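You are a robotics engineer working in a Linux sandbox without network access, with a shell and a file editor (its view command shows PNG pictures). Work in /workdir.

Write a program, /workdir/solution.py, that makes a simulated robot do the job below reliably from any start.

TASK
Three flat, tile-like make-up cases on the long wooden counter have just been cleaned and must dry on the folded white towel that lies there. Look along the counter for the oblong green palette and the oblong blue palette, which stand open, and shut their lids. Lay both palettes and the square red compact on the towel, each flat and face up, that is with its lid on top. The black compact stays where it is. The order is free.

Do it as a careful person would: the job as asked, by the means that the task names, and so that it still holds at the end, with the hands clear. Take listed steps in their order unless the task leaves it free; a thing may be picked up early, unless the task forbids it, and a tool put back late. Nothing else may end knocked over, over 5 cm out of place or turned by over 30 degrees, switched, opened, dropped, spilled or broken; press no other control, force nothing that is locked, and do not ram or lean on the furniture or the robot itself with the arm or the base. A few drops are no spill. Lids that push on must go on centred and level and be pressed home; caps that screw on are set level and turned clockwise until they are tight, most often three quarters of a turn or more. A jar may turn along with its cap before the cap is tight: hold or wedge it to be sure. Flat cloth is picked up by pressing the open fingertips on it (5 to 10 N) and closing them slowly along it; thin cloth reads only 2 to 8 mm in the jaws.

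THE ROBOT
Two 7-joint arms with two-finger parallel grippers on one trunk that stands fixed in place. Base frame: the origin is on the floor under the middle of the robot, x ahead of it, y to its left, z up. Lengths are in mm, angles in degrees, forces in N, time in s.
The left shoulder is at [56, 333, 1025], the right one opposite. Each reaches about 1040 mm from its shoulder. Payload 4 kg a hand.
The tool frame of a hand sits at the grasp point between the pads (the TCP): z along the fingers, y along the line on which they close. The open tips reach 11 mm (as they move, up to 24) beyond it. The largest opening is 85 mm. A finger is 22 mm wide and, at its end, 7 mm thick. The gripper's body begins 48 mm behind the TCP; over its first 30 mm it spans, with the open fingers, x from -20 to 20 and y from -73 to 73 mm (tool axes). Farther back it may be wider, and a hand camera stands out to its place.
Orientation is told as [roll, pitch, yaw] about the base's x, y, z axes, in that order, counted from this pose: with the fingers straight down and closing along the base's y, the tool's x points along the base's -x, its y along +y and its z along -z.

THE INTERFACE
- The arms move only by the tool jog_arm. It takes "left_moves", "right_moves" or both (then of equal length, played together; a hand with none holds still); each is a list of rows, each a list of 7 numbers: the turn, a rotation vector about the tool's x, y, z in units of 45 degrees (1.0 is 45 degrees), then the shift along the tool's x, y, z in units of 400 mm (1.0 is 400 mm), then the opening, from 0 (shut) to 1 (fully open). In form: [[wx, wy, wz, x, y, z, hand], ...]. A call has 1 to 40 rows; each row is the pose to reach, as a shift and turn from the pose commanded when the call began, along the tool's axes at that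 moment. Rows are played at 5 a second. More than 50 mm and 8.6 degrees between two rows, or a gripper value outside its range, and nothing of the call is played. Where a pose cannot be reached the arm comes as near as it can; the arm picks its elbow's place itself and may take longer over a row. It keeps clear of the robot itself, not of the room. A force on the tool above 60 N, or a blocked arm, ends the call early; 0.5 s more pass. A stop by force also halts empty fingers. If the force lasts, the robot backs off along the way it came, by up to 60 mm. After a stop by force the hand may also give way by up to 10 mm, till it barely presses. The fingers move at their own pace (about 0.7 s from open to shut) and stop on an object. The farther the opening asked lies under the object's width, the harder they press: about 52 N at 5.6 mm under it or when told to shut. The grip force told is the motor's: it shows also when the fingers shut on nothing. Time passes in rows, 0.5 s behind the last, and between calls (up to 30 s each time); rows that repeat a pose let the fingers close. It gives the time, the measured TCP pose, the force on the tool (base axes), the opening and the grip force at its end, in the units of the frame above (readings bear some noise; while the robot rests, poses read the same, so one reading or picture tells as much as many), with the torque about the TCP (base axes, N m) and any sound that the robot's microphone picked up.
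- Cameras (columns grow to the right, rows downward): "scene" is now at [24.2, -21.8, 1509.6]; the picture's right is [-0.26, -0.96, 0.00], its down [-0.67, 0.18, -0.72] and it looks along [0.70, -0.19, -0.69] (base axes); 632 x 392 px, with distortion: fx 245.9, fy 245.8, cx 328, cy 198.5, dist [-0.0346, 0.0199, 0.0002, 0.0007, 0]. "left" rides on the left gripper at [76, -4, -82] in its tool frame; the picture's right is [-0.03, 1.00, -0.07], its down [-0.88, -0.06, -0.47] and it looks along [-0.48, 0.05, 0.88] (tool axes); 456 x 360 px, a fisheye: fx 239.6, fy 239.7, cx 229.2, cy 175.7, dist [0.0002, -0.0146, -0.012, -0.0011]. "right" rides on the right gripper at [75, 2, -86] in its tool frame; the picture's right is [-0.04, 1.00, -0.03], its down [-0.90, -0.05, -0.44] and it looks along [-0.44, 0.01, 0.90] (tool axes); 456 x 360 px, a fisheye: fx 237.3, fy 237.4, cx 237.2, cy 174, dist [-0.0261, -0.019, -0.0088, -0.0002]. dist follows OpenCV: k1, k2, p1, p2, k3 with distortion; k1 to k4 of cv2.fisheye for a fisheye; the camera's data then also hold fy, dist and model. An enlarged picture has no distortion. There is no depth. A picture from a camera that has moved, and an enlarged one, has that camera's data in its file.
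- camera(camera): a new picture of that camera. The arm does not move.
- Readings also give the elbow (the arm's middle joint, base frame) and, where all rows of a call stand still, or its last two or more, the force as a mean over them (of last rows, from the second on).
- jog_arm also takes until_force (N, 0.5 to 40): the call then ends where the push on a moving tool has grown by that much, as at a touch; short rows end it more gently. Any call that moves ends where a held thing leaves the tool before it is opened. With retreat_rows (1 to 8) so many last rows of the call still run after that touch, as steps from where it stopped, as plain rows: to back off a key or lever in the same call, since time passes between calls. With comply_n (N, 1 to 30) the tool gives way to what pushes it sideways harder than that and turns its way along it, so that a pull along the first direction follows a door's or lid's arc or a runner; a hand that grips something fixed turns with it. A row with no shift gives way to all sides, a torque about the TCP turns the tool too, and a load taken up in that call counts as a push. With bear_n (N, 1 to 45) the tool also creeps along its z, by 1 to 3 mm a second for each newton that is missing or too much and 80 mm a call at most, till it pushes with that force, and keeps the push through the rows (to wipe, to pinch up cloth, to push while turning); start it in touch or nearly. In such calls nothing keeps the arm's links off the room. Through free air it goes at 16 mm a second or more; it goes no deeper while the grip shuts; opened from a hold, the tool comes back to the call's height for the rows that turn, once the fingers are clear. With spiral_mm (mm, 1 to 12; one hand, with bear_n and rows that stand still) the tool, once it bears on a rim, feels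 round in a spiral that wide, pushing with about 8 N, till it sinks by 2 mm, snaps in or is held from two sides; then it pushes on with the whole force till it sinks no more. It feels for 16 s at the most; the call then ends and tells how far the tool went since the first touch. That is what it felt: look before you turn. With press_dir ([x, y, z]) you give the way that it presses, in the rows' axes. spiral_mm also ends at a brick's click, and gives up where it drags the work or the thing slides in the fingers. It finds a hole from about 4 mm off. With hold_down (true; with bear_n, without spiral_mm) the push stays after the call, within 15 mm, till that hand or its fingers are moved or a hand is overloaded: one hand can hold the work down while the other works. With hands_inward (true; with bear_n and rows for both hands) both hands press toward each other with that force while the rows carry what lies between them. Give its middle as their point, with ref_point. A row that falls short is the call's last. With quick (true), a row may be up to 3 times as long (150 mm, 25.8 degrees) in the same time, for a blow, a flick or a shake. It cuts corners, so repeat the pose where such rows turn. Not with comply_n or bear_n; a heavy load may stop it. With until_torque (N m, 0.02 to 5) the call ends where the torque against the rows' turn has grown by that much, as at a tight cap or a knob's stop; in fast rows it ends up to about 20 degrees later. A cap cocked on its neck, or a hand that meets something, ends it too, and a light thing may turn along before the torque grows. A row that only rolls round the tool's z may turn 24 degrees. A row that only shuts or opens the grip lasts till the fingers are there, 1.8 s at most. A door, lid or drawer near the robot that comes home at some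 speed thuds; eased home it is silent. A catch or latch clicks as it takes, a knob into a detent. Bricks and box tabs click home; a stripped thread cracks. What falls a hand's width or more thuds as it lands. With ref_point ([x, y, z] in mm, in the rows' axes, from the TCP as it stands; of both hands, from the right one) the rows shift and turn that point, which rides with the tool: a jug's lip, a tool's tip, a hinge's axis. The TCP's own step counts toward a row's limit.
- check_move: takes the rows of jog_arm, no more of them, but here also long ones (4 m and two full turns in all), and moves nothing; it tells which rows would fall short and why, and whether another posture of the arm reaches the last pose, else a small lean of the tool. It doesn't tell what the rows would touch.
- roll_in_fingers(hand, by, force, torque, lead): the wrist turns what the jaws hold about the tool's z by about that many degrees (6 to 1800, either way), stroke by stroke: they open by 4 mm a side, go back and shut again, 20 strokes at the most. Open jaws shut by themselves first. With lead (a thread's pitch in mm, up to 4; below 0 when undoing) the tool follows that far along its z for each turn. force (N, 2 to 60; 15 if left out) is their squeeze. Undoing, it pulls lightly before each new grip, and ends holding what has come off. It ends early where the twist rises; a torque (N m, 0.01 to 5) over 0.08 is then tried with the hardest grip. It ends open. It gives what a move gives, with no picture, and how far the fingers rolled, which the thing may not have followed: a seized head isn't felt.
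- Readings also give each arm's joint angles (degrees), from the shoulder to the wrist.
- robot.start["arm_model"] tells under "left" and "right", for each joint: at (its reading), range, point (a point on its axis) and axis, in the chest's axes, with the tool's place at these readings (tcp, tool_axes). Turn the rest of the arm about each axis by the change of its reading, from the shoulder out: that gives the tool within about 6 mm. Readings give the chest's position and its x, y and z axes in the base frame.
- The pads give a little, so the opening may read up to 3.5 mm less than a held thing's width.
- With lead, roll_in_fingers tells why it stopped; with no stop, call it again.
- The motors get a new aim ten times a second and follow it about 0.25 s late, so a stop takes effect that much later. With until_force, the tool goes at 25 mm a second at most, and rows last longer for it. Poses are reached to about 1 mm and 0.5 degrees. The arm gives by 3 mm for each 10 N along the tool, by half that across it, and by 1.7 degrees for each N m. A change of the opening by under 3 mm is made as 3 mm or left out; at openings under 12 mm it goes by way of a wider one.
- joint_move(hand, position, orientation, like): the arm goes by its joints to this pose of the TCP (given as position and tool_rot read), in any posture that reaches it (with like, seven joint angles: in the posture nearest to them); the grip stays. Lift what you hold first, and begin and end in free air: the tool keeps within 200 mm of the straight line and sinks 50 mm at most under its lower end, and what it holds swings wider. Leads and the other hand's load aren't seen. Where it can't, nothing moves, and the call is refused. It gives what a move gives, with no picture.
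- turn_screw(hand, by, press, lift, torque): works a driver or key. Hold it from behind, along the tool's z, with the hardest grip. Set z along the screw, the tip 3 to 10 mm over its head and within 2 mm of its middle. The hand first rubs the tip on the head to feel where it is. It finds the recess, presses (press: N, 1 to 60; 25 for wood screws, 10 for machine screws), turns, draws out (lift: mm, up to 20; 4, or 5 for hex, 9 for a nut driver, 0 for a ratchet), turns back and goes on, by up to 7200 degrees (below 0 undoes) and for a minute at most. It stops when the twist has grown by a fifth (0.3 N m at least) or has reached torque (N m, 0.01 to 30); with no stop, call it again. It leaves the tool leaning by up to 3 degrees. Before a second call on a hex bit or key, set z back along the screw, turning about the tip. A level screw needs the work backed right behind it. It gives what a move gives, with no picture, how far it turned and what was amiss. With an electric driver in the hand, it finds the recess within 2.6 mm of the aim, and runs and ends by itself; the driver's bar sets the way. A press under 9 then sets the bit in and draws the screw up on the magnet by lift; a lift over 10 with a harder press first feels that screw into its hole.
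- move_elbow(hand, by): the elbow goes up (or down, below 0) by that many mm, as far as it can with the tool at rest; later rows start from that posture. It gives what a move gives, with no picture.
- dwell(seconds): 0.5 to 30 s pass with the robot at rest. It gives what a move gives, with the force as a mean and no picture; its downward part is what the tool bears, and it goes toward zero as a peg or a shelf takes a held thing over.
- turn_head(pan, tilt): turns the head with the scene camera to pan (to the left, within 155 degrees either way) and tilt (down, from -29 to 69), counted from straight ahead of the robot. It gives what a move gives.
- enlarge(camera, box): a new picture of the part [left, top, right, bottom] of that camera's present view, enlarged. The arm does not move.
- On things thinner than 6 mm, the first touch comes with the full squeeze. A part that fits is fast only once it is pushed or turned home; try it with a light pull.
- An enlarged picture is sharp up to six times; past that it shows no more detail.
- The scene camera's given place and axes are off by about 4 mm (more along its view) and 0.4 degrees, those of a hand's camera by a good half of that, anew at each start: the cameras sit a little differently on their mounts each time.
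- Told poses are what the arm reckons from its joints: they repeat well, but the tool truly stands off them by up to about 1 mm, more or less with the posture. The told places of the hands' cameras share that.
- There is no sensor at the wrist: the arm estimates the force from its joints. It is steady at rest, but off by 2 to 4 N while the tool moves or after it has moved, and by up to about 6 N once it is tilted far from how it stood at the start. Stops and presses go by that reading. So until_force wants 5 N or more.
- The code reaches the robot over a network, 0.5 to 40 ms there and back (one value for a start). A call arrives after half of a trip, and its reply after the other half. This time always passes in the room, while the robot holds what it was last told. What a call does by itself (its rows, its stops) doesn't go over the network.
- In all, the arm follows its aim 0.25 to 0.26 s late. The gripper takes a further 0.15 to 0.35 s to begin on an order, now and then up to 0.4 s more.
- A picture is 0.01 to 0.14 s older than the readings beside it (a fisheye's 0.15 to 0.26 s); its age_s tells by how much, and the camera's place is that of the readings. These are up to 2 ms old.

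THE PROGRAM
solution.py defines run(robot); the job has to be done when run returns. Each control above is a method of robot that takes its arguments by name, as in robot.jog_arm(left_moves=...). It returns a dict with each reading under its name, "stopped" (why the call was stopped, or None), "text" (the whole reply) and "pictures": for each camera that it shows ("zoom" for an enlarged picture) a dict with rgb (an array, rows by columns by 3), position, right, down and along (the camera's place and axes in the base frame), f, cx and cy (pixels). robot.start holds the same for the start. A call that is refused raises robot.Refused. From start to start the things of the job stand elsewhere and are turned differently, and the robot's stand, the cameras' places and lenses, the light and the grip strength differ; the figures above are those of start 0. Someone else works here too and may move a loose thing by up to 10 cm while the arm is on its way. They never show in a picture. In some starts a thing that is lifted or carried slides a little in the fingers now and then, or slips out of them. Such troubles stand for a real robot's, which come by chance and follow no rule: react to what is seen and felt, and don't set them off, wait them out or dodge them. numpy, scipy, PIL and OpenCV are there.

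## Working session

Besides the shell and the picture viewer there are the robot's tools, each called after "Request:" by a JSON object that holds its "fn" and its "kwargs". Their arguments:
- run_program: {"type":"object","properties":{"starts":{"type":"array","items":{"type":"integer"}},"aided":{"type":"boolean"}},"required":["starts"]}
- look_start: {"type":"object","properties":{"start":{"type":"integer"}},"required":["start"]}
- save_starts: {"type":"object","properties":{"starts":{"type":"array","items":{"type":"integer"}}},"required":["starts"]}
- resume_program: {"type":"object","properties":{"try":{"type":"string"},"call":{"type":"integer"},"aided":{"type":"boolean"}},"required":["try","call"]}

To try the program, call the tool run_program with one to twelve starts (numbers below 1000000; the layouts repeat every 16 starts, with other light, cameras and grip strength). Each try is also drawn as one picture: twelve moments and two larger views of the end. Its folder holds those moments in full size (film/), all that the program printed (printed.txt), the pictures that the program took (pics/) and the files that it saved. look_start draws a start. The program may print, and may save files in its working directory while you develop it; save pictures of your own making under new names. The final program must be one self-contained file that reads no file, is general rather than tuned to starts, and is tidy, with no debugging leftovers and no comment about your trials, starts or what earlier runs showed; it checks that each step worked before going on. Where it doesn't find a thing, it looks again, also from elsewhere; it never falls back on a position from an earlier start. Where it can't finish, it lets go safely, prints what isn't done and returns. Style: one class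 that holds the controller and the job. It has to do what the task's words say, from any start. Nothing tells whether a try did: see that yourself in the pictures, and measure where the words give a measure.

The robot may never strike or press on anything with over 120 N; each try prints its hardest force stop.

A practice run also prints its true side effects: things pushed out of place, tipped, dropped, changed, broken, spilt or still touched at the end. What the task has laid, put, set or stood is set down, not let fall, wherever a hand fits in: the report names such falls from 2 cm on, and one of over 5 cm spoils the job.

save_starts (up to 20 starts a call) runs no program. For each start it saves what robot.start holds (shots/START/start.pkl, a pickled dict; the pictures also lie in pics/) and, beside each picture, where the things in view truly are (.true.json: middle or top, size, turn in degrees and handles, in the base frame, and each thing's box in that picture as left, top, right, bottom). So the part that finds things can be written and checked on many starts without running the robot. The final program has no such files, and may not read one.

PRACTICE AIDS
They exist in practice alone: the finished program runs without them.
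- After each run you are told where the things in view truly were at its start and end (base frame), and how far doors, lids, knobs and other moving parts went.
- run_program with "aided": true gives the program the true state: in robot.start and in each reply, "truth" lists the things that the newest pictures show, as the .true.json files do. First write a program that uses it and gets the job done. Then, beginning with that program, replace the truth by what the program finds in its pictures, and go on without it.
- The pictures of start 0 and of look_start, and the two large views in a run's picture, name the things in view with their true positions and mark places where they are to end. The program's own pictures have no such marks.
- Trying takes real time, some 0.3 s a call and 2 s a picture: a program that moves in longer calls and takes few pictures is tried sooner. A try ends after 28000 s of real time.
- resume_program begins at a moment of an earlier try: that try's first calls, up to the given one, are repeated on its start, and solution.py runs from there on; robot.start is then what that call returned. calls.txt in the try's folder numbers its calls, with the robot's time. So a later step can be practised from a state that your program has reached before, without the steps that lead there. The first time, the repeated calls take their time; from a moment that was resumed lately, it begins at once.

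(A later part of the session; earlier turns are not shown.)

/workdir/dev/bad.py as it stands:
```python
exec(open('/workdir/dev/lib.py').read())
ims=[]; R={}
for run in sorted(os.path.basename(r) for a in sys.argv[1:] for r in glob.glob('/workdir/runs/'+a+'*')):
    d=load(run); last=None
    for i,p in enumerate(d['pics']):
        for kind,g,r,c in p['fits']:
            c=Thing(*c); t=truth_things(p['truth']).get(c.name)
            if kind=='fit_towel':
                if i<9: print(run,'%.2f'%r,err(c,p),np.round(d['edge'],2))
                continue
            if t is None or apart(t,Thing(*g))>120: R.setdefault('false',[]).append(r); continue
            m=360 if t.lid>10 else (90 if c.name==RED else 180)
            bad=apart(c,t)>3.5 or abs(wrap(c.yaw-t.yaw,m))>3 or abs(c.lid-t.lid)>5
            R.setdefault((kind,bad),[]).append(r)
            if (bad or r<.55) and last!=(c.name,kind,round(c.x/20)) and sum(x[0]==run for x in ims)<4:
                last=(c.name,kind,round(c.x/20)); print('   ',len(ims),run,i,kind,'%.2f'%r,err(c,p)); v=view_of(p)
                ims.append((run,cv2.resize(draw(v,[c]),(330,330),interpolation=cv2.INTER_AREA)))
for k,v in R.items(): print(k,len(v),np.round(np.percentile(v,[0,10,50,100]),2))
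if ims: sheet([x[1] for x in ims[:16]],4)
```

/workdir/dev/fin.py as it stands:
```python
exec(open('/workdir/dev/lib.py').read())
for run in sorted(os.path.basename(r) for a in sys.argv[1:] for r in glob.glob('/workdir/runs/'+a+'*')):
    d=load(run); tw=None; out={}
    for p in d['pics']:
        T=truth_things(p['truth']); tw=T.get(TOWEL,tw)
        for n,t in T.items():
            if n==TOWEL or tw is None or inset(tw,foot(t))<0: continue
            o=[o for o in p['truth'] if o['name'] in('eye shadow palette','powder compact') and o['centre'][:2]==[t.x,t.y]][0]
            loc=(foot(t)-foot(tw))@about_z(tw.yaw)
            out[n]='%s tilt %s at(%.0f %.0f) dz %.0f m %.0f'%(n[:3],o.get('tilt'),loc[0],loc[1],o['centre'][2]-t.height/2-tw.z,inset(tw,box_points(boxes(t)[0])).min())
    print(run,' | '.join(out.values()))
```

Request:
{"fn": "run_program", "kwargs": {"starts": [72,73,74,75,76,77,78,79], "aided": true}}

```text
start 72: the program ran to its end; ended at 393 s after 230 calls; force stops 0; side effects: none; picture: runs/018_start72/film.png
truly, at the start (base frame, mm): green eye shadow palette lid middle [687.0, 199.0, 869.0], turned to 92.7 degrees (shut 0.0, open 115.0); eye shadow palette middle [687.0, 231.0, 837.0], turned 180.0 degrees; folded bath towel middle [668.0, -101.0, 877.0]; blue eye shadow palette lid middle [529.0, 449.0, 870.0], turned to 89.3 degrees (shut 0.0, open 115.0); eye shadow palette middle [558.0, 454.0, 837.0], turned 101.0 degrees; powder compact middle [599.0, -357.0, 838.0], turned -67.0 degrees
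truly, at the end (base frame, mm): green eye shadow palette lid middle [661.0, -101.0, 929.0], turned to -0.0 degrees (shut 0.0, open 115.0); eye shadow palette middle [661.0, -101.0, 923.0], turned 179.0 degrees; folded bath towel middle [668.0, -101.0, 877.0]; blue eye shadow palette lid middle [664.0, 2.0, 930.0], turned to -0.0 degrees (shut 0.0, open 115.0); eye shadow palette middle [664.0, 3.0, 923.0], turned -2.0 degrees; powder compact middle [659.0, -205.0, 924.0], turned -1.0 degrees
truly, parts that move: green eye shadow palette lid turns from 0 (shut) to 115 (open) degrees: 92.7 at the start, -0 to 93 on the way, -0 at the end; blue eye shadow palette lid turns from 0 (shut) to 115 (open) degrees: 89.3 at the start, -0 to 89.6 on the way, -0 at the end; nail lamp short key slides from 0 (shut) to 3 (open) mm: -0 at the start, -0 to -0 on the way, -0 at the end; red powder compact lid turns from 0 (shut) to 115 (open) degrees: -0 at the start, -0 to -0 on the way, -0 at the end; black powder compact lid turns from 0 (shut) to 115 (open) degrees: -0 at the start, -0 to -0 on the way, -0 at the end; straightener arm turns from 9 (shut) to 0 (open) degrees: 9 at the start, 9 to 9 on the way, 9 at the end; roller set switch turns from 0 (shut) to 16 (open) degrees: -0 at the start, -0 to -0 on the way, -0 at the end; grooming counter second top drawer slides from 0 (shut) to 480 (open) mm: 0 at the start, 0 to 0 on the way, 0 at the end
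clock 392.5 calls 230 pics 48

start 73: the program ran to its end; ended at 412 s after 247 calls; force stops 0; side effects: none; picture: runs/018_start73/film.png
truly, at the start (base frame, mm): green eye shadow palette lid middle [609.0, 216.0, 871.0], turned to 95.6 degrees (shut 0.0, open 115.0); eye shadow palette middle [574.0, 208.0, 836.0], turned -78.0 degrees; folded bath towel middle [688.0, -97.0, 876.0]; blue eye shadow palette lid middle [592.0, 313.0, 871.0], turned to 88.8 degrees (shut 0.0, open 115.0); eye shadow palette middle [580.0, 342.0, 836.0], turned -158.0 degrees; powder compact middle [730.0, -362.0, 837.0], turned 107.0 degrees
truly, at the end (base frame, mm): green eye shadow palette lid middle [685.0, -96.0, 930.0], turned to -0.0 degrees (shut 0.0, open 115.0); eye shadow palette middle [685.0, -95.0, 923.0], turned 2.0 degrees; folded bath towel middle [688.0, -97.0, 876.0]; blue eye shadow palette lid middle [681.0, 9.0, 930.0], turned to -0.0 degrees (shut 0.0, open 115.0); eye shadow palette middle [681.0, 9.0, 923.0], turned -177.0 degrees; powder compact middle [688.0, -200.0, 923.0], turned -178.0 degrees
truly, parts that move: green eye shadow palette lid turns from 0 (shut) to 115 (open) degrees: 95.6 at the start, -0 to 95.6 on the way, -0 at the end; blue eye shadow palette lid turns from 0 (shut) to 115 (open) degrees: 88.8 at the start, -0 to 88.9 on the way, -0 at the end; red powder compact lid turns from 0 (shut) to 115 (open) degrees: -0 at the start, -0 to -0 on the way, -0 at the end; black powder compact lid turns from 0 (shut) to 115 (open) degrees: -0 at the start, -0 to -0 on the way, -0 at the end; straightener arm turns from 9 (shut) to 0 (open) degrees: 9 at the start, 9 to 9 on the way, 9 at the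 end; grooming counter second top drawer slides from 0 (shut) to 480 (open) mm: 0 at the start, 0 to 0 on the way, 0 at the end; grooming counter third top drawer slides from 0 (shut) to 480 (open) mm: 0 at the start, 0 to 0 on the way, 0 at the end; nail lamp tray slides from 0 (shut) to 110 (open) mm: 0 at the start, 0 to 0 on the way, 0 at the end
green palette: the fingers did not come to rest on the lid
clock 412.3 calls 247 pics 51

start 74: the program ran to its end; ended at 328 s after 193 calls; force stops 0; side effects: none; picture: runs/018_start74/film.png
truly, at the start (base frame, mm): green eye shadow palette lid middle [696.0, 226.0, 875.0], turned to 113.8 degrees (shut 0.0, open 115.0); eye shadow palette middle [650.0, 233.0, 843.0], turned -99.0 degrees; folded bath towel middle [696.0, -197.0, 883.0]; blue eye shadow palette lid middle [630.0, 427.0, 877.0], turned to 104.4 degrees (shut 0.0, open 115.0); eye shadow palette middle [597.0, 453.0, 843.0], turned -128.0 degrees; powder compact middle [675.0, -487.0, 843.0], turned 144.0 degrees
truly, at the end (base frame, mm): green eye shadow palette lid middle [716.0, -85.0, 937.0], turned to -0.0 degrees (shut 0.0, open 115.0); eye shadow palette middle [716.0, -85.0, 929.0], turned -3.0 degrees; folded bath towel middle [696.0, -197.0, 882.0]; blue eye shadow palette lid middle [712.0, -190.0, 937.0], turned to -0.0 degrees (shut 0.0, open 115.0); eye shadow palette middle [712.0, -190.0, 930.0], turned 177.0 degrees; powder compact middle [706.0, -297.0, 930.0], turned -2.0 degrees
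truly, parts that move: green eye shadow palette lid turns from 0 (shut) to 115 (open) degrees: 113.8 at the start, -0 to 113.8 on the way, -0 at the end; blue eye shadow palette lid turns from 0 (shut) to 115 (open) degrees: 104.4 at the start, -0 to 104.4 on the way, -0 at the end; red powder compact lid turns from 0 (shut) to 115 (open) degrees: -0 at the start, -0 to -0 on the way, -0 at the end; black powder compact lid turns from 0 (shut) to 115 (open) degrees: -0 at the start, -0 to -0 on the way, -0 at the end; straightener arm turns from 9 (shut) to 0 (open) degrees: 9 at the start, 9 to 9 on the way, 9 at the end; grooming counter second top drawer slides from 0 (shut) to 480 (open) mm: 0 at the start, 0 to 0 on the way, 0 at the end; nail lamp tray slides from 0 (shut) to 110 (open) mm: 0 at the start, 0 to 0 on the way, 0 at the end; grooming counter third top drawer slides from 0 (shut) to 480 (open) mm: 0 at the start, 0 to 0 on the way, 0 at the end
green palette: it is not where it was
clock 328.1 calls 193 pics 43

start 75: the program ran to its end; ended at 424 s after 246 calls; force stops 0; side effects: none; picture: runs/018_start75/film.png
truly, at the start (base frame, mm): green eye shadow palette lid middle [638.0, 169.0, 874.0], turned to 106.8 degrees (shut 0.0, open 115.0); eye shadow palette middle [641.0, 128.0, 841.0], turned 4.0 degrees; folded bath towel middle [665.0, -119.0, 881.0]; blue eye shadow palette lid middle [547.0, 513.0, 874.0], turned to 103.8 degrees (shut 0.0, open 115.0); eye shadow palette middle [586.0, 523.0, 841.0], turned 105.0 degrees; powder compact middle [625.0, -405.0, 841.0], turned -5.0 degrees
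truly, at the end (base frame, mm): green eye shadow palette lid middle [662.0, -120.0, 933.0], turned to -0.0 degrees (shut 0.0, open 115.0); eye shadow palette middle [662.0, -120.0, 926.0], turned 0.0 degrees; folded bath towel middle [665.0, -119.0, 880.0]; blue eye shadow palette lid middle [661.0, -16.0, 933.0], turned to -0.0 degrees (shut 0.0, open 115.0); eye shadow palette middle [661.0, -16.0, 926.0], turned 0.0 degrees; powder compact middle [661.0, -224.0, 926.0], turned -179.0 degrees
truly, parts that move: green eye shadow palette lid turns from 0 (shut) to 115 (open) degrees: 106.8 at the start, -0 to 106.8 on the way, -0 at the end; blue eye shadow palette lid turns from 0 (shut) to 115 (open) degrees: 103.8 at the start, 0 to 107.8 on the way, -0 at the end; nail lamp short key slides from 0 (shut) to 3 (open) mm: -0 at the start, -0 to -0 on the way, -0 at the end; red powder compact lid turns from 0 (shut) to 115 (open) degrees: -0 at the start, -0 to -0 on the way, -0 at the end; black powder compact lid turns from 0 (shut) to 115 (open) degrees: -0 at the start, -0 to -0 on the way, -0 at the end; straightener arm turns from 9 (shut) to 0 (open) degrees: 9 at the start, 9 to 9 on the way, 9 at the end; roller set switch turns from 0 (shut) to 16 (open) degrees: -0 at the start, -0 to -0 on the way, -0 at the end; grooming counter second top drawer slides from 0 (shut) to 480 (open) mm: 0 at the start, 0 to 0 on the way, 0 at the end
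blue palette: it is not where it was
clock 423.6 calls 246 pics 54

start 76: the program ran to its end; ended at 440 s after 259 calls; force stops 0; side effects: none; picture: runs/018_start76/film.png
truly, at the start (base frame, mm): green eye shadow palette lid middle [600.0, 383.0, 873.0], turned to 105.5 degrees (shut 0.0, open 115.0); eye shadow palette middle [636.0, 360.0, 838.0], turned 57.0 degrees; folded bath towel middle [632.0, 16.0, 878.0]; blue eye shadow palette lid middle [440.0, 550.0, 872.0], turned to 110.4 degrees (shut 0.0, open 115.0); eye shadow palette middle [485.0, 540.0, 838.0], turned 78.0 degrees; powder compact middle [592.0, -425.0, 838.0], turned -128.0 degrees
truly, at the end (base frame, mm): green eye shadow palette lid middle [644.0, 13.0, 931.0], turned to -0.0 degrees (shut 0.0, open 115.0); eye shadow palette middle [644.0, 13.0, 924.0], turned 0.0 degrees; folded bath towel middle [632.0, 16.0, 877.0]; blue eye shadow palette lid middle [643.0, 116.0, 930.0], turned to -0.0 degrees (shut 0.0, open 115.0); eye shadow palette middle [643.0, 116.0, 923.0], turned 0.0 degrees; powder compact middle [644.0, -92.0, 924.0], turned 0.0 degrees
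truly, parts that move: green eye shadow palette lid turns from 0 (shut) to 115 (open) degrees: 105.5 at the start, -0 to 105.5 on the way, -0 at the end; blue eye shadow palette lid turns from 0 (shut) to 115 (open) degrees: 110.4 at the start, -0 to 110.4 on the way, -0 at the end; nail lamp long key slides from 0 (shut) to 3 (open) mm: -0 at the start, -0 to -0 on the way, -0 at the end; nail lamp short key slides from 0 (shut) to 3 (open) mm: -0 at the start, -0 to -0 on the way, -0 at the end; red powder compact lid turns from 0 (shut) to 115 (open) degrees: -0 at the start, -0 to -0 on the way, -0 at the end; black powder compact lid turns from 0 (shut) to 115 (open) degrees: -0 at the start, -0 to -0 on the way, -0 at the end; grooming counter second top drawer slides from 0 (shut) to 480 (open) mm: 0 at the start, 0 to 0 on the way, 0 at the end; nail lamp tray slides from 0 (shut) to 110 (open) mm: 0 at the start, 0 to 0 on the way, 0 at the end
blue palette: the hand did not arrive (stopped in row 6 (left hand): the held thing left the tool; the commanded pose is now the measured one)
blue palette: the hand did not arrive (stopped in row 10 (left hand): the held thing left the tool; the commanded pose is now the measured one)
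clock 439.9 calls 259 pics 52

start 77: the program ran to its end; ended at 335 s after 199 calls; force stops 0; side effects: none; picture: runs/018_start77/film.png
truly, at the start (base frame, mm): green eye shadow palette lid middle [522.0, 320.0, 865.0], turned to 114.8 degrees (shut 0.0, open 115.0); eye shadow palette middle [540.0, 360.0, 835.0], turned 156.0 degrees; folded bath towel middle [672.0, -110.0, 876.0]; blue eye shadow palette lid middle [711.0, 328.0, 869.0], turned to 94.1 degrees (shut 0.0, open 115.0); eye shadow palette middle [706.0, 361.0, 835.0], turned -172.0 degrees; powder compact middle [771.0, -394.0, 836.0], turned 5.0 degrees
truly, at the end (base frame, mm): green eye shadow palette lid middle [657.0, -114.0, 926.0], turned to -0.0 degrees (shut 0.0, open 115.0); eye shadow palette middle [657.0, -114.0, 919.0], turned -178.0 degrees; folded bath towel middle [672.0, -110.0, 875.0]; blue eye shadow palette lid middle [668.0, -10.0, 928.0], turned to -0.0 degrees (shut 0.0, open 115.0); eye shadow palette middle [668.0, -10.0, 921.0], turned -179.0 degrees; powder compact middle [675.0, -217.0, 921.0], turned 2.0 degrees
truly, parts that move: green eye shadow palette lid turns from 0 (shut) to 115 (open) degrees: 114.8 at the start, -0 to 115 on the way, -0 at the end; blue eye shadow palette lid turns from 0 (shut) to 115 (open) degrees: 94.1 at the start, -0 to 94.1 on the way, -0 at the end; nail lamp short key slides from 0 (shut) to 3 (open) mm: -0 at the start, -0 to -0 on the way, -0 at the end; black powder compact lid turns from 0 (shut) to 115 (open) degrees: -0 at the start, -0 to -0 on the way, -0 at the end; red powder compact lid turns from 0 (shut) to 115 (open) degrees: -0 at the start, -0 to -0 on the way,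 -0 at the end; straightener arm turns from 9 (shut) to 0 (open) degrees: 9 at the start, 9 to 9 on the way, 9 at the end; roller set switch turns from 0 (shut) to 16 (open) degrees: -0 at the start, -0 to -0 on the way, -0 at the end; grooming counter second top drawer slides from 0 (shut) to 480 (open) mm: 0 at the start, 0 to 0 on the way, 0 at the end
clock 334.9 calls 199 pics 42

start 78: the program ran to its end; ended at 358 s after 215 calls; force stops 0; side effects: none; picture: runs/018_start78/film.png
truly, at the start (base frame, mm): green eye shadow palette lid middle [626.0, 159.0, 871.0], turned to 103.3 degrees (shut 0.0, open 115.0); eye shadow palette middle [587.0, 154.0, 837.0], turned -82.0 degrees; folded bath towel middle [660.0, -177.0, 877.0]; blue eye shadow palette lid middle [750.0, 524.0, 868.0], turned to 115.0 degrees (shut 0.0, open 115.0); eye shadow palette middle [795.0, 515.0, 837.0], turned 79.0 degrees; powder compact middle [602.0, -499.0, 838.0], turned 73.0 degrees
truly, at the end (base frame, mm): green eye shadow palette lid middle [667.0, -182.0, 927.0], turned to -0.0 degrees (shut 0.0, open 115.0); eye shadow palette middle [667.0, -182.0, 920.0], turned -7.0 degrees; folded bath towel middle [661.0, -177.0, 876.0]; blue eye shadow palette lid middle [681.0, -78.0, 928.0], turned to -0.0 degrees (shut 0.0, open 115.0); eye shadow palette middle [681.0, -78.0, 921.0], turned -7.0 degrees; powder compact middle [655.0, -287.0, 923.0], turned 174.0 degrees; black powder compact lid middle [638.0, -612.0, 845.0], turned to -0.0 degrees (shut 0.0, open 115.0)
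truly, parts that move: green eye shadow palette lid turns from 0 (shut) to 115 (open) degrees: 103.3 at the start, -0 to 103.3 on the way, -0 at the end; blue eye shadow palette lid turns from 0 (shut) to 115 (open) degrees: 115 at the start, -0 to 115 on the way, -0 at the end; red powder compact lid turns from 0 (shut) to 115 (open) degrees: -0 at the start, -0 to -0 on the way, -0 at the end; black powder compact lid turns from 0 (shut) to 115 (open) degrees: -0 at the start, -0 to -0 on the way, -0 at the end; straightener arm turns from 9 (shut) to 0 (open) degrees: 9 at the start, 9 to 9 on the way, 9 at the end; ultrasonic cleaner start key slides from 0 (shut) to 3 (open) mm: -0 at the start, -0 to -0 on the way, -0 at the end; ultrasonic cleaner lid turns from 0 (shut) to 105 (open) degrees: -0 at the start, -0 to -0 on the way, -0 at the end; grooming counter second top drawer slides from 0 (shut) to 480 (open) mm: 0 at the start, 0 to 0 on the way, 0 at the end
clock 358.4 calls 215 pics 44

start 79: the program ran to its end; ended at 323 s after 196 calls; force stops 0; side effects: none; picture: runs/018_start79/film.png
truly, at the start (base frame, mm): green eye shadow palette lid middle [634.0, 118.0, 888.0], turned to 105.9 degrees (shut 0.0, open 115.0); eye shadow palette middle [594.0, 133.0, 854.0], turned -111.0 degrees; folded bath towel middle [692.0, -127.0, 893.0]; blue eye shadow palette lid middle [659.0, 524.0, 889.0], turned to 100.0 degrees (shut 0.0, open 115.0); eye shadow palette middle [648.0, 486.0, 854.0], turned -16.0 degrees; powder compact middle [672.0, -385.0, 854.0], turned 17.0 degrees
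truly, at the end (base frame, mm): green eye shadow palette lid middle [675.0, -107.0, 945.0], turned to -0.0 degrees (shut 0.0, open 115.0); eye shadow palette middle [675.0, -107.0, 938.0], turned -175.0 degrees; folded bath towel middle [692.0, -127.0, 892.0]; blue eye shadow palette lid middle [668.0, -5.0, 945.0], turned to -0.0 degrees (shut 0.0, open 115.0); eye shadow palette middle [668.0, -5.0, 938.0], turned 5.0 degrees; powder compact middle [682.0, -226.0, 940.0], turned 4.0 degrees
truly, parts that move: green eye shadow palette lid turns from 0 (shut) to 115 (open) degrees: 105.9 at the start, -0 to 105.9 on the way, -0 at the end; blue eye shadow palette lid turns from 0 (shut) to 115 (open) degrees: 100 at the start, -0 to 100 on the way, -0 at the end; nail lamp long key slides from 0 (shut) to 3 (open) mm: -0 at the start, -0 to -0 on the way, -0 at the end; nail lamp short key slides from 0 (shut) to 3 (open) mm: -0 at the start, -0 to -0 on the way, -0 at the end; red powder compact lid turns from 0 (shut) to 115 (open) degrees: -0 at the start, -0 to -0 on the way, -0 at the end; black powder compact lid turns from 0 (shut) to 115 (open) degrees: -0 at the start, -0 to -0 on the way, -0 at the end; straightener arm turns from 9 (shut) to 0 (open) degrees: 9 at the start, 9 to 9 on the way, 9 at the end; grooming counter second top drawer slides from 0 (shut) to 480 (open) mm: 0 at the start, 0 to 0 on the way, 0 at the end
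clock 322.6 calls 196 pics 44
```

```bash
cd /workdir && python3 dev/fin.py 018; python3 dev/bad.py 016 2>&1 | cut -c1-160 | head -40; python3 dev/bad.py 018 2>&1 | cut -c1-160| head -40; for d in runs/016_* runs/018_*; do echo $d $(grep -E '^ *[0-9.]+ #[0-9]+ p[0-9]+ (!! )?(swing_lid|push_lid|latch_lid|drag|lay_on_towel)' $d/log.txt | awk '{ if ($4=="!!") printf "!%s ", $5; else printf "%s:%s ", $4, substr($5,1,1)}'); done
```

```text
018_start72 gre tilt 1 at(-0 7) dz 86 m 67 | blu tilt 0 at(104 5) dz 86 m 54 | red tilt 0 at(-104 8) dz 86 m 47
018_start73 gre tilt 0 at(2 3) dz 87 m 67 | blu tilt 0 at(106 0) dz 87 m 50 | red tilt 1 at(-103 6) dz 86 m 49
018_start74 gre tilt 0 at(113 -17) dz 88 m 42 | blu tilt 0 at(7 -16) dz 89 m 52 | red tilt 0 at(-100 -13) dz 89 m 56
018_start75 gre tilt 1 at(-1 3) dz 86 m 66 | blu tilt 0 at(103 2) dz 86 m 52 | red tilt 0 at(-105 6) dz 86 m 50
018_start76 gre tilt 1 at(-3 -12) dz 86 m 54 | blu tilt 2 at(100 -13) dz 86 m 53 | red tilt 0 at(-108 -10) dz 87 m 46
018_start77 gre tilt 1 at(-3 15) dz 84 m 57 | blu tilt 1 at(100 -1) dz 86 m 56 | red tilt 0 at(-107 2) dz 86 m 44
018_start78 gre tilt 2 at(-4 -6) dz 85 m 63 | blu tilt 1 at(100 -11) dz 86 m 55 | red tilt 1 at(-110 -4) dz 88 m 44
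018_start79 gre tilt 1 at(22 15) dz 87 m 52 | blu tilt 1 at(124 12) dz 87 m 31 | red tilt 1 at(-98 19) dz 88 m 53
    0 016_start64 20 track_case 0.93 gre err(4.9 0.8 0.6 y0.3 W-2.2 l1.1/104)
    1 016_start67 23 fit_case 0.57 gre err(-11.4 -6.0 0.1 y-0.0 W-2.8 l33.5/4)
    2 016_start68 32 track_case 1.00 blu err(-0.7 1.1 -0.3 y-0.3 W-0.7 l-5.7/48)
    3 016_start69 23 fit_case 0.53 gre err(8.6 18.6 -0.4 y0.4 W1.2 l85.3/-0)
    4 016_start69 27 fit_case 1.00 gre err(3.6 0.7 0.4 y1.1 W-0.8 l0.0/-0)
    5 016_start70 16 fit_case 0.80 blu err(-3.5 0.7 2.4 y-179.9 W-5.2 l-46.4/89)
    6 016_start70 24 track_case 0.00 gre err(25.5 68.9 0.9 y-8.3 W-0.4 l0.0/-0)
    7 016_start70 31 track_case 0.94 blu err(3.6 -0.8 0.6 y0.1 W-2.7 l2.5/89)
('fit_case', np.False_) 129 [0.86 0.94 1.   1.  ]
('track_case', np.True_) 4 [0.   0.28 0.94 1.  ]
('track_case', np.False_) 60 [0.72 0.87 0.99 1.  ]
('fit_case', np.True_) 5 [0.53 0.55 0.8  1.  ]
    0 018_start73 15 fit_case 0.91 red err(4.4 -1.3 -4.8 y0.4 W1.0 l0.0/-0)
    1 018_start73 23 fit_case 0.59 gre err(-4.0 -1.3 -1.3 y179.8 W-5.0 l21.4/53)
    2 018_start74 20 track_case 0.86 gre err(-2.7 -1.9 -0.5 y0.0 W-1.0 l40.2/8)
    3 018_start74 23 fit_case 0.43 gre err(-3.1 35.6 -0.5 y-89.4 W1.9 l98.7/-0)
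    4 018_start75 17 fit_case 0.90 blu err(4.9 -4.9 -0.6 y0.2 W-6.4 l-44.5/104)
    5 018_start75 28 track_case 0.38 blu err(3.4 -3.7 0.1 y0.0 W-6.0 l-43.9/104)
    6 018_start75 30 fit_case 0.90 blu err(4.4 -5.0 0.1 y0.1 W-6.3 l-44.8/104)
    7 018_start75 31 track_case 0.38 blu err(3.4 -3.4 0.1 y0.1 W-5.9 l-44.3/104)
    8 018_start76 39 fit_case 0.22 blu err(24.2 -23.2 -0.3 y-0.3 W0.9 l105.4/-0)
    9 018_start78 30 fit_case 1.00 blu err(-0.0 0.2 0.2 y0.3 W1.4 l-5.3/5)
    10 018_start78 31 track_case 1.00 blu err(-0.0 -0.0 0.2 y0.0 W1.0 l-5.3/5)
    11 018_start79 18 fit_case 0.99 gre err(-1.3 -3.4 3.9 y0.1 W-2.4 l1.3/106)
('fit_case', np.False_) 139 [0.58 0.89 0.99 1.  ]
('track_case', np.False_) 66 [0.7  0.85 0.99 1.  ]
('fit_case', np.True_) 13 [0.22 0.46 0.9  1.  ]
('track_case', np.True_) 7 [0.   0.23 0.47 1.  ]
runs/016_start64 swing_lid:g push_lid:g lay_on_towel:g swing_lid:b push_lid:b lay_on_towel:b lay_on_towel:r
runs/016_start65 swing_lid:g push_lid:g lay_on_towel:g swing_lid:b push_lid:b lay_on_towel:b lay_on_towel:r
runs/016_start66 swing_lid:g push_lid:g lay_on_towel:g swing_lid:b push_lid:b lay_on_towel:b lay_on_towel:r
runs/016_start67 swing_lid:g push_lid:g !latch_lid latch_lid:g lay_on_towel:g swing_lid:b push_lid:b latch_lid:b lay_on_towel:b lay_on_towel:r
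runs/016_start68 swing_lid:g push_lid:g lay_on_towel:g swing_lid:b !push_lid push_lid:b lay_on_towel:b lay_on_towel:r
runs/016_start69 swing_lid:g push_lid:g !lay_on_towel lay_on_towel:g swing_lid:b push_lid:b !lay_on_towel lay_on_towel:b lay_on_towel:r
runs/016_start70 swing_lid:g push_lid:g !lay_on_towel lay_on_towel:g swing_lid:b push_lid:b lay_on_towel:b lay_on_towel:r
runs/016_start71 swing_lid:g push_lid:g lay_on_towel:g swing_lid:b push_lid:b latch_lid:b lay_on_towel:b lay_on_towel:r
runs/018_start72 swing_lid:g push_lid:g latch_lid:g lay_on_towel:g swing_lid:b push_lid:b latch_lid:b lay_on_towel:b lay_on_towel:r
runs/018_start73 swing_lid:g !push_lid push_lid:g latch_lid:g lay_on_towel:g swing_lid:b push_lid:b latch_lid:b lay_on_towel:b lay_on_towel:r
runs/018_start74 swing_lid:g push_lid:g !lay_on_towel lay_on_towel:g swing_lid:b push_lid:b lay_on_towel:b lay_on_towel:r
runs/018_start75 swing_lid:g push_lid:g lay_on_towel:g !push_lid push_lid:b push_lid:b push_lid:b swing_lid:b push_lid:b lay_on_towel:b lay_on_towel:r
runs/018_start76 swing_lid:g push_lid:g latch_lid:g lay_on_towel:g swing_lid:b push_lid:b latch_lid:b !lay_on_towel !lay_on_towel lay_on_towel:b lay_on_towel:r
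runs/018_start77 swing_lid:g push_lid:g latch_lid:g lay_on_towel:g swing_lid:b push_lid:b lay_on_towel:b lay_on_towel:r
runs/018_start78 swing_lid:g push_lid:g latch_lid:g lay_on_towel:g swing_lid:b push_lid:b latch_lid:b lay_on_towel:b lay_on_towel:r
runs/018_start79 swing_lid:g push_lid:g lay_on_towel:g swing_lid:b push_lid:b lay_on_towel:b lay_on_towel:r
```

View /workdir/runs/018_start76/film.png

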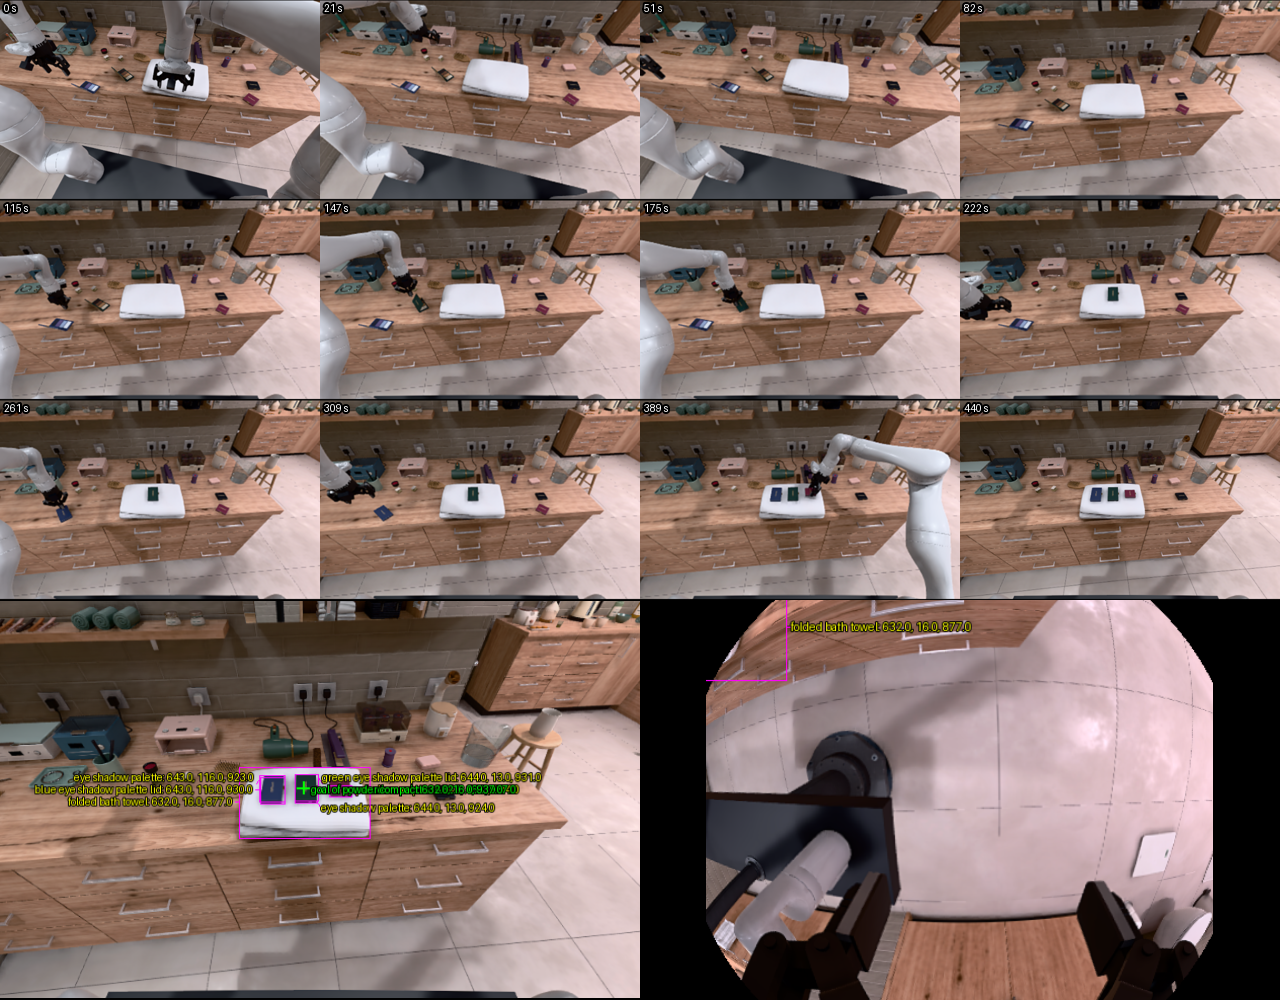

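```bash
cd /workdir && grep -vE 'jog' runs/018_start75/log.txt | grep -E ' p(1[6-9]|2[6-9]|3[0-9]|4[0-2]) ' | cut -c1-150; cat dev/show.py; python3 dev/show.py 018_start75 17 18 28 31
```

```text
  75.8 #54 p16 fit_case 0.87 blu err(0.1 0.3 -0.6 y-0.0 W-0.0 l0.0/104)
  79.2 #57 p17 fit_case 0.90 blu err(4.9 -4.9 -0.6 y0.2 W-6.4 l-44.5/104)
  79.2 #57 p17 find blue palette -> blu err(4.9 -4.9 -0.6 y0.2 W-6.4 l-44.5/104) 
  79.2 #57 p17 sighting gre(642 128 836 y8 W60.0 l109) (3.8s)
  87.4 #60 p18 fit_case 0.94 gre err(0.5 -0.5 -0.6 y0.1 W-0.8 l0.4/107)
  87.4 #60 p18 find green palette -> gre err(0.5 -0.5 -0.6 y0.1 W-0.8 l0.4/107) 
  99.4 #64 p18 feel [576.9 300.  840.6] -> True 
  99.4 #64 p18 set_level 836.60 -> None 
 102.8 #67 p19 fit_case 0.94 gre err(0.4 -0.2 -0.4 y0.2 W-0.8 l0.4/107)
 102.8 #67 p19 find green palette -> gre err(0.4 -0.2 -0.4 y0.2 W-0.8 l0.4/107) 
 102.8 #67 p19 plan_swing  -> [24.33 [pinch_pose[1, 0, 0] gre(641 128 837 y4 W59.2 l107) gre(621 203 837 y4 W59.2 l48)]] (1.0s)
 174.0 #109 p26 fit_case 0.87 blu err(-0.2 -0.3 0.1 y-0.0 W-0.4 l0.1/104)
 177.7 #112 p27 fit_case 0.91 blu err(4.7 -5.1 0.1 y0.1 W-6.4 l-44.4/104)
 177.7 #112 p27 find blue palette -> blu err(4.7 -5.1 0.1 y0.1 W-6.4 l-44.4/104) 
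 177.7 #112 p27 plan_push  -> [3.02 push_pose[0, 0]] (0.0s)
 177.7 #112 p27 plan_push  -> [3.02 push_pose[0, 0]] (0.0s)
 185.3 #115 p28 track_case 0.38 blu err(3.4 -3.7 0.1 y0.0 W-6.0 l-43.9/104)
 185.3 #115 p28 !! confirm it is not where it was
 185.3 #115 p28 !! push_lid it is not where it was
 191.6 #119 p29 fit_case 0.86 blu err(0.2 0.2 0.1 y0.0 W-0.2 l0.1/104)
 195.4 #122 p30 fit_case 0.90 blu err(4.4 -5.0 0.1 y0.1 W-6.3 l-44.8/104)
 195.4 #122 p30 find blue palette -> blu err(4.4 -5.0 0.1 y0.1 W-6.3 l-44.8/104) 
 195.4 #122 p30 plan_push  -> [3.01 push_pose[0, 0]] (0.0s)
 195.4 #122 p30 plan_push  -> [3.01 push_pose[0, 0]] (0.0s)
 203.0 #125 p31 track_case 0.38 blu err(3.4 -3.4 0.1 y0.1 W-5.9 l-44.3/104)
 203.0 #125 p31 confirm blu(590 518 837 y105 W53.7 l59) -> blu err(4.4 -5.0 0.1 y0.1 W-6.3 l-44.8/104) 
 211.4 #129 p31 feel [599.4 520.4 859.5] -> True 
 211.4 #129 p31 touch_lid blu(590 518 837 y105 W53.7 l0) -> -4.79 
 217.4 #132 p31 push_lid blu(590 518 837 y105 W53.7 l59) -> None 
 222.6 #135 p32 fit_case 0.86 blu err(3.2 -2.6 0.1 y0.1 W-4.3 l5.7/106)
 226.2 #138 p33 fit_case 0.90 blu err(2.9 -3.4 0.1 y0.2 W-3.9 l-46.9/106)
 226.2 #138 p33 find blue palette -> blu err(2.9 -3.4 0.1 y0.2 W-3.9 l-46.9/106) 
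 226.2 #138 p33 plan_push  -> [2.98 push_pose[0, 0]] (0.0s)
 226.2 #138 p33 plan_push  -> [2.98 push_pose[0, 0]] (0.0s)
 234.2 #141 p34 track_case 0.48 blu err(1.1 5.5 0.1 y0.2 W-5.2 l-48.7/106)
 234.2 #141 p34 confirm blu(589 520 837 y105 W56.1 l59) -> blu err(2.9 -3.4 0.1 y0.2 W-3.9 l-46.9/106) 
 242.3 #145 p34 feel [599.1 522.4 859.8] -> True 
 242.3 #145 p34 touch_lid blu(589 520 837 y105 W56.1 l0) -> -5.21 
 248.3 #148 p34 push_lid blu(589 520 837 y105 W56.1 l59) -> None 
 253.5 #151 p35 fit_case 0.88 blu err(-0.0 0.4 0.1 y0.0 W-0.3 l0.1/106)
 257.0 #154 p36 fit_case 0.90 blu err(2.5 -3.8 0.1 y0.1 W-4.3 l-46.5/106)
 257.0 #154 p36 find blue palette -> blu err(2.5 -3.8 0.1 y0.1 W-4.3 l-46.5/106) 
 257.0 #154 p36 plan_push  -> [2.98 push_pose[0, 0]] (0.0s)
 257.0 #154 p36 plan_push  -> [2.98 push_pose[0, 0]] (0.0s)
 264.6 #157 p37 track_case 0.47 blu err(1.4 4.7 0.1 y0.1 W-5.2 l-47.9/106)
 264.6 #157 p37 confirm blu(589 519 837 y105 W55.7 l59) -> blu err(2.5 -3.8 0.1 y0.1 W-4.3 l-46.5/106) 
 272.7 #161 p37 feel [598.5 521.9 859.7] -> True 
 272.7 #161 p37 touch_lid blu(589 519 837 y105 W55.7 l0) -> -5.15 
 278.7 #164 p37 push_lid blu(589 519 837 y105 W55.7 l59) -> None 
 284.1 #167 p38 fit_case 0.88 blu err(-0.4 -0.3 0.1 y0.0 W-0.4 l-0.0/108)
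 287.4 #170 p39 fit_case 1.00 blu err(2.4 1.2 0.1 y-0.3 W-1.0 l2.8/108)
 287.4 #170 p39 find blue palette -> blu err(2.4 1.2 0.1 y-0.3 W-1.0 l2.8/108) 
 287.4 #170 p39 plan_swing  -> [25.81 [pinch_pose[1, 18, 0] blu(588 524 837 y105 W59.0 l111) blu(588 544 837 y65 W59.0 l48)]] (0.5s)
 295.3 #173 p40 track_case 1.00 blu err(-1.6 0.9 0.1 y0.8 W-0.7 l-0.6/108)
 295.3 #173 p40 confirm blu(588 524 837 y105 W59.0 l111) -> blu err(-1.6 0.9 0.1 y0.8 W-1.0 l-0.6/108) 
 298.4 #175 p40 feel [536.9 502.7 907.5] -> False 
 309.3 #180 p40 swing_lid blu(588 524 837 y105 W59.0 l111) -> blu(588 544 837 y65 W59.0 l48) 
 309.3 #180 p40 plan_push  -> [0.00 push_pose[0, 0]] (0.0s)
 313.6 #183 p41 track_case 1.00 blu err(0.0 1.0 0.1 y-0.3 W-1.3 l0.2/49)
 313.6 #183 p41 confirm blu(588 544 837 y65 W59.0 l48) -> blu err(0.0 1.0 0.1 y-0.3 W-1.0 l0.2/49) 
 321.2 #187 p41 feel [599.9 537.9 860.2] -> True 
 321.2 #187 p41 touch_lid blu(589 543 837 y65 W59.0 l0) -> 0.00 
 322.6 #188 p41 push_lid blu(588 544 837 y65 W59.0 l48) -> None 
 326.4 #191 p42 fit_case 1.00 blu err(0.1 0.5 0.1 y-0.1 W0.6 l0.0/-0)
 326.4 #191 p42 find blue palette -> blu err(0.1 0.5 0.1 y-0.1 W0.6 l0.0/-0) 
 326.4 #191 p42 plan_grasp  -> [0.00 grasp_pose[0, 22, [-24, 0, 0]]] (0.0s)
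exec(open('/workdir/dev/lib.py').read())
ims=[]
for a in sys.argv[1:]:
    if 'start' in a: d=load(a); continue
    p=d['pics'][int(a.rstrip('r'))]; v=view_of(p)
    ims.append(draw(v,[] if a.endswith('r') else [Thing(*f[3]) for f in p['fits']]))
sheet(ims,3 if ims[0].shape[1]<500 else 2)
```

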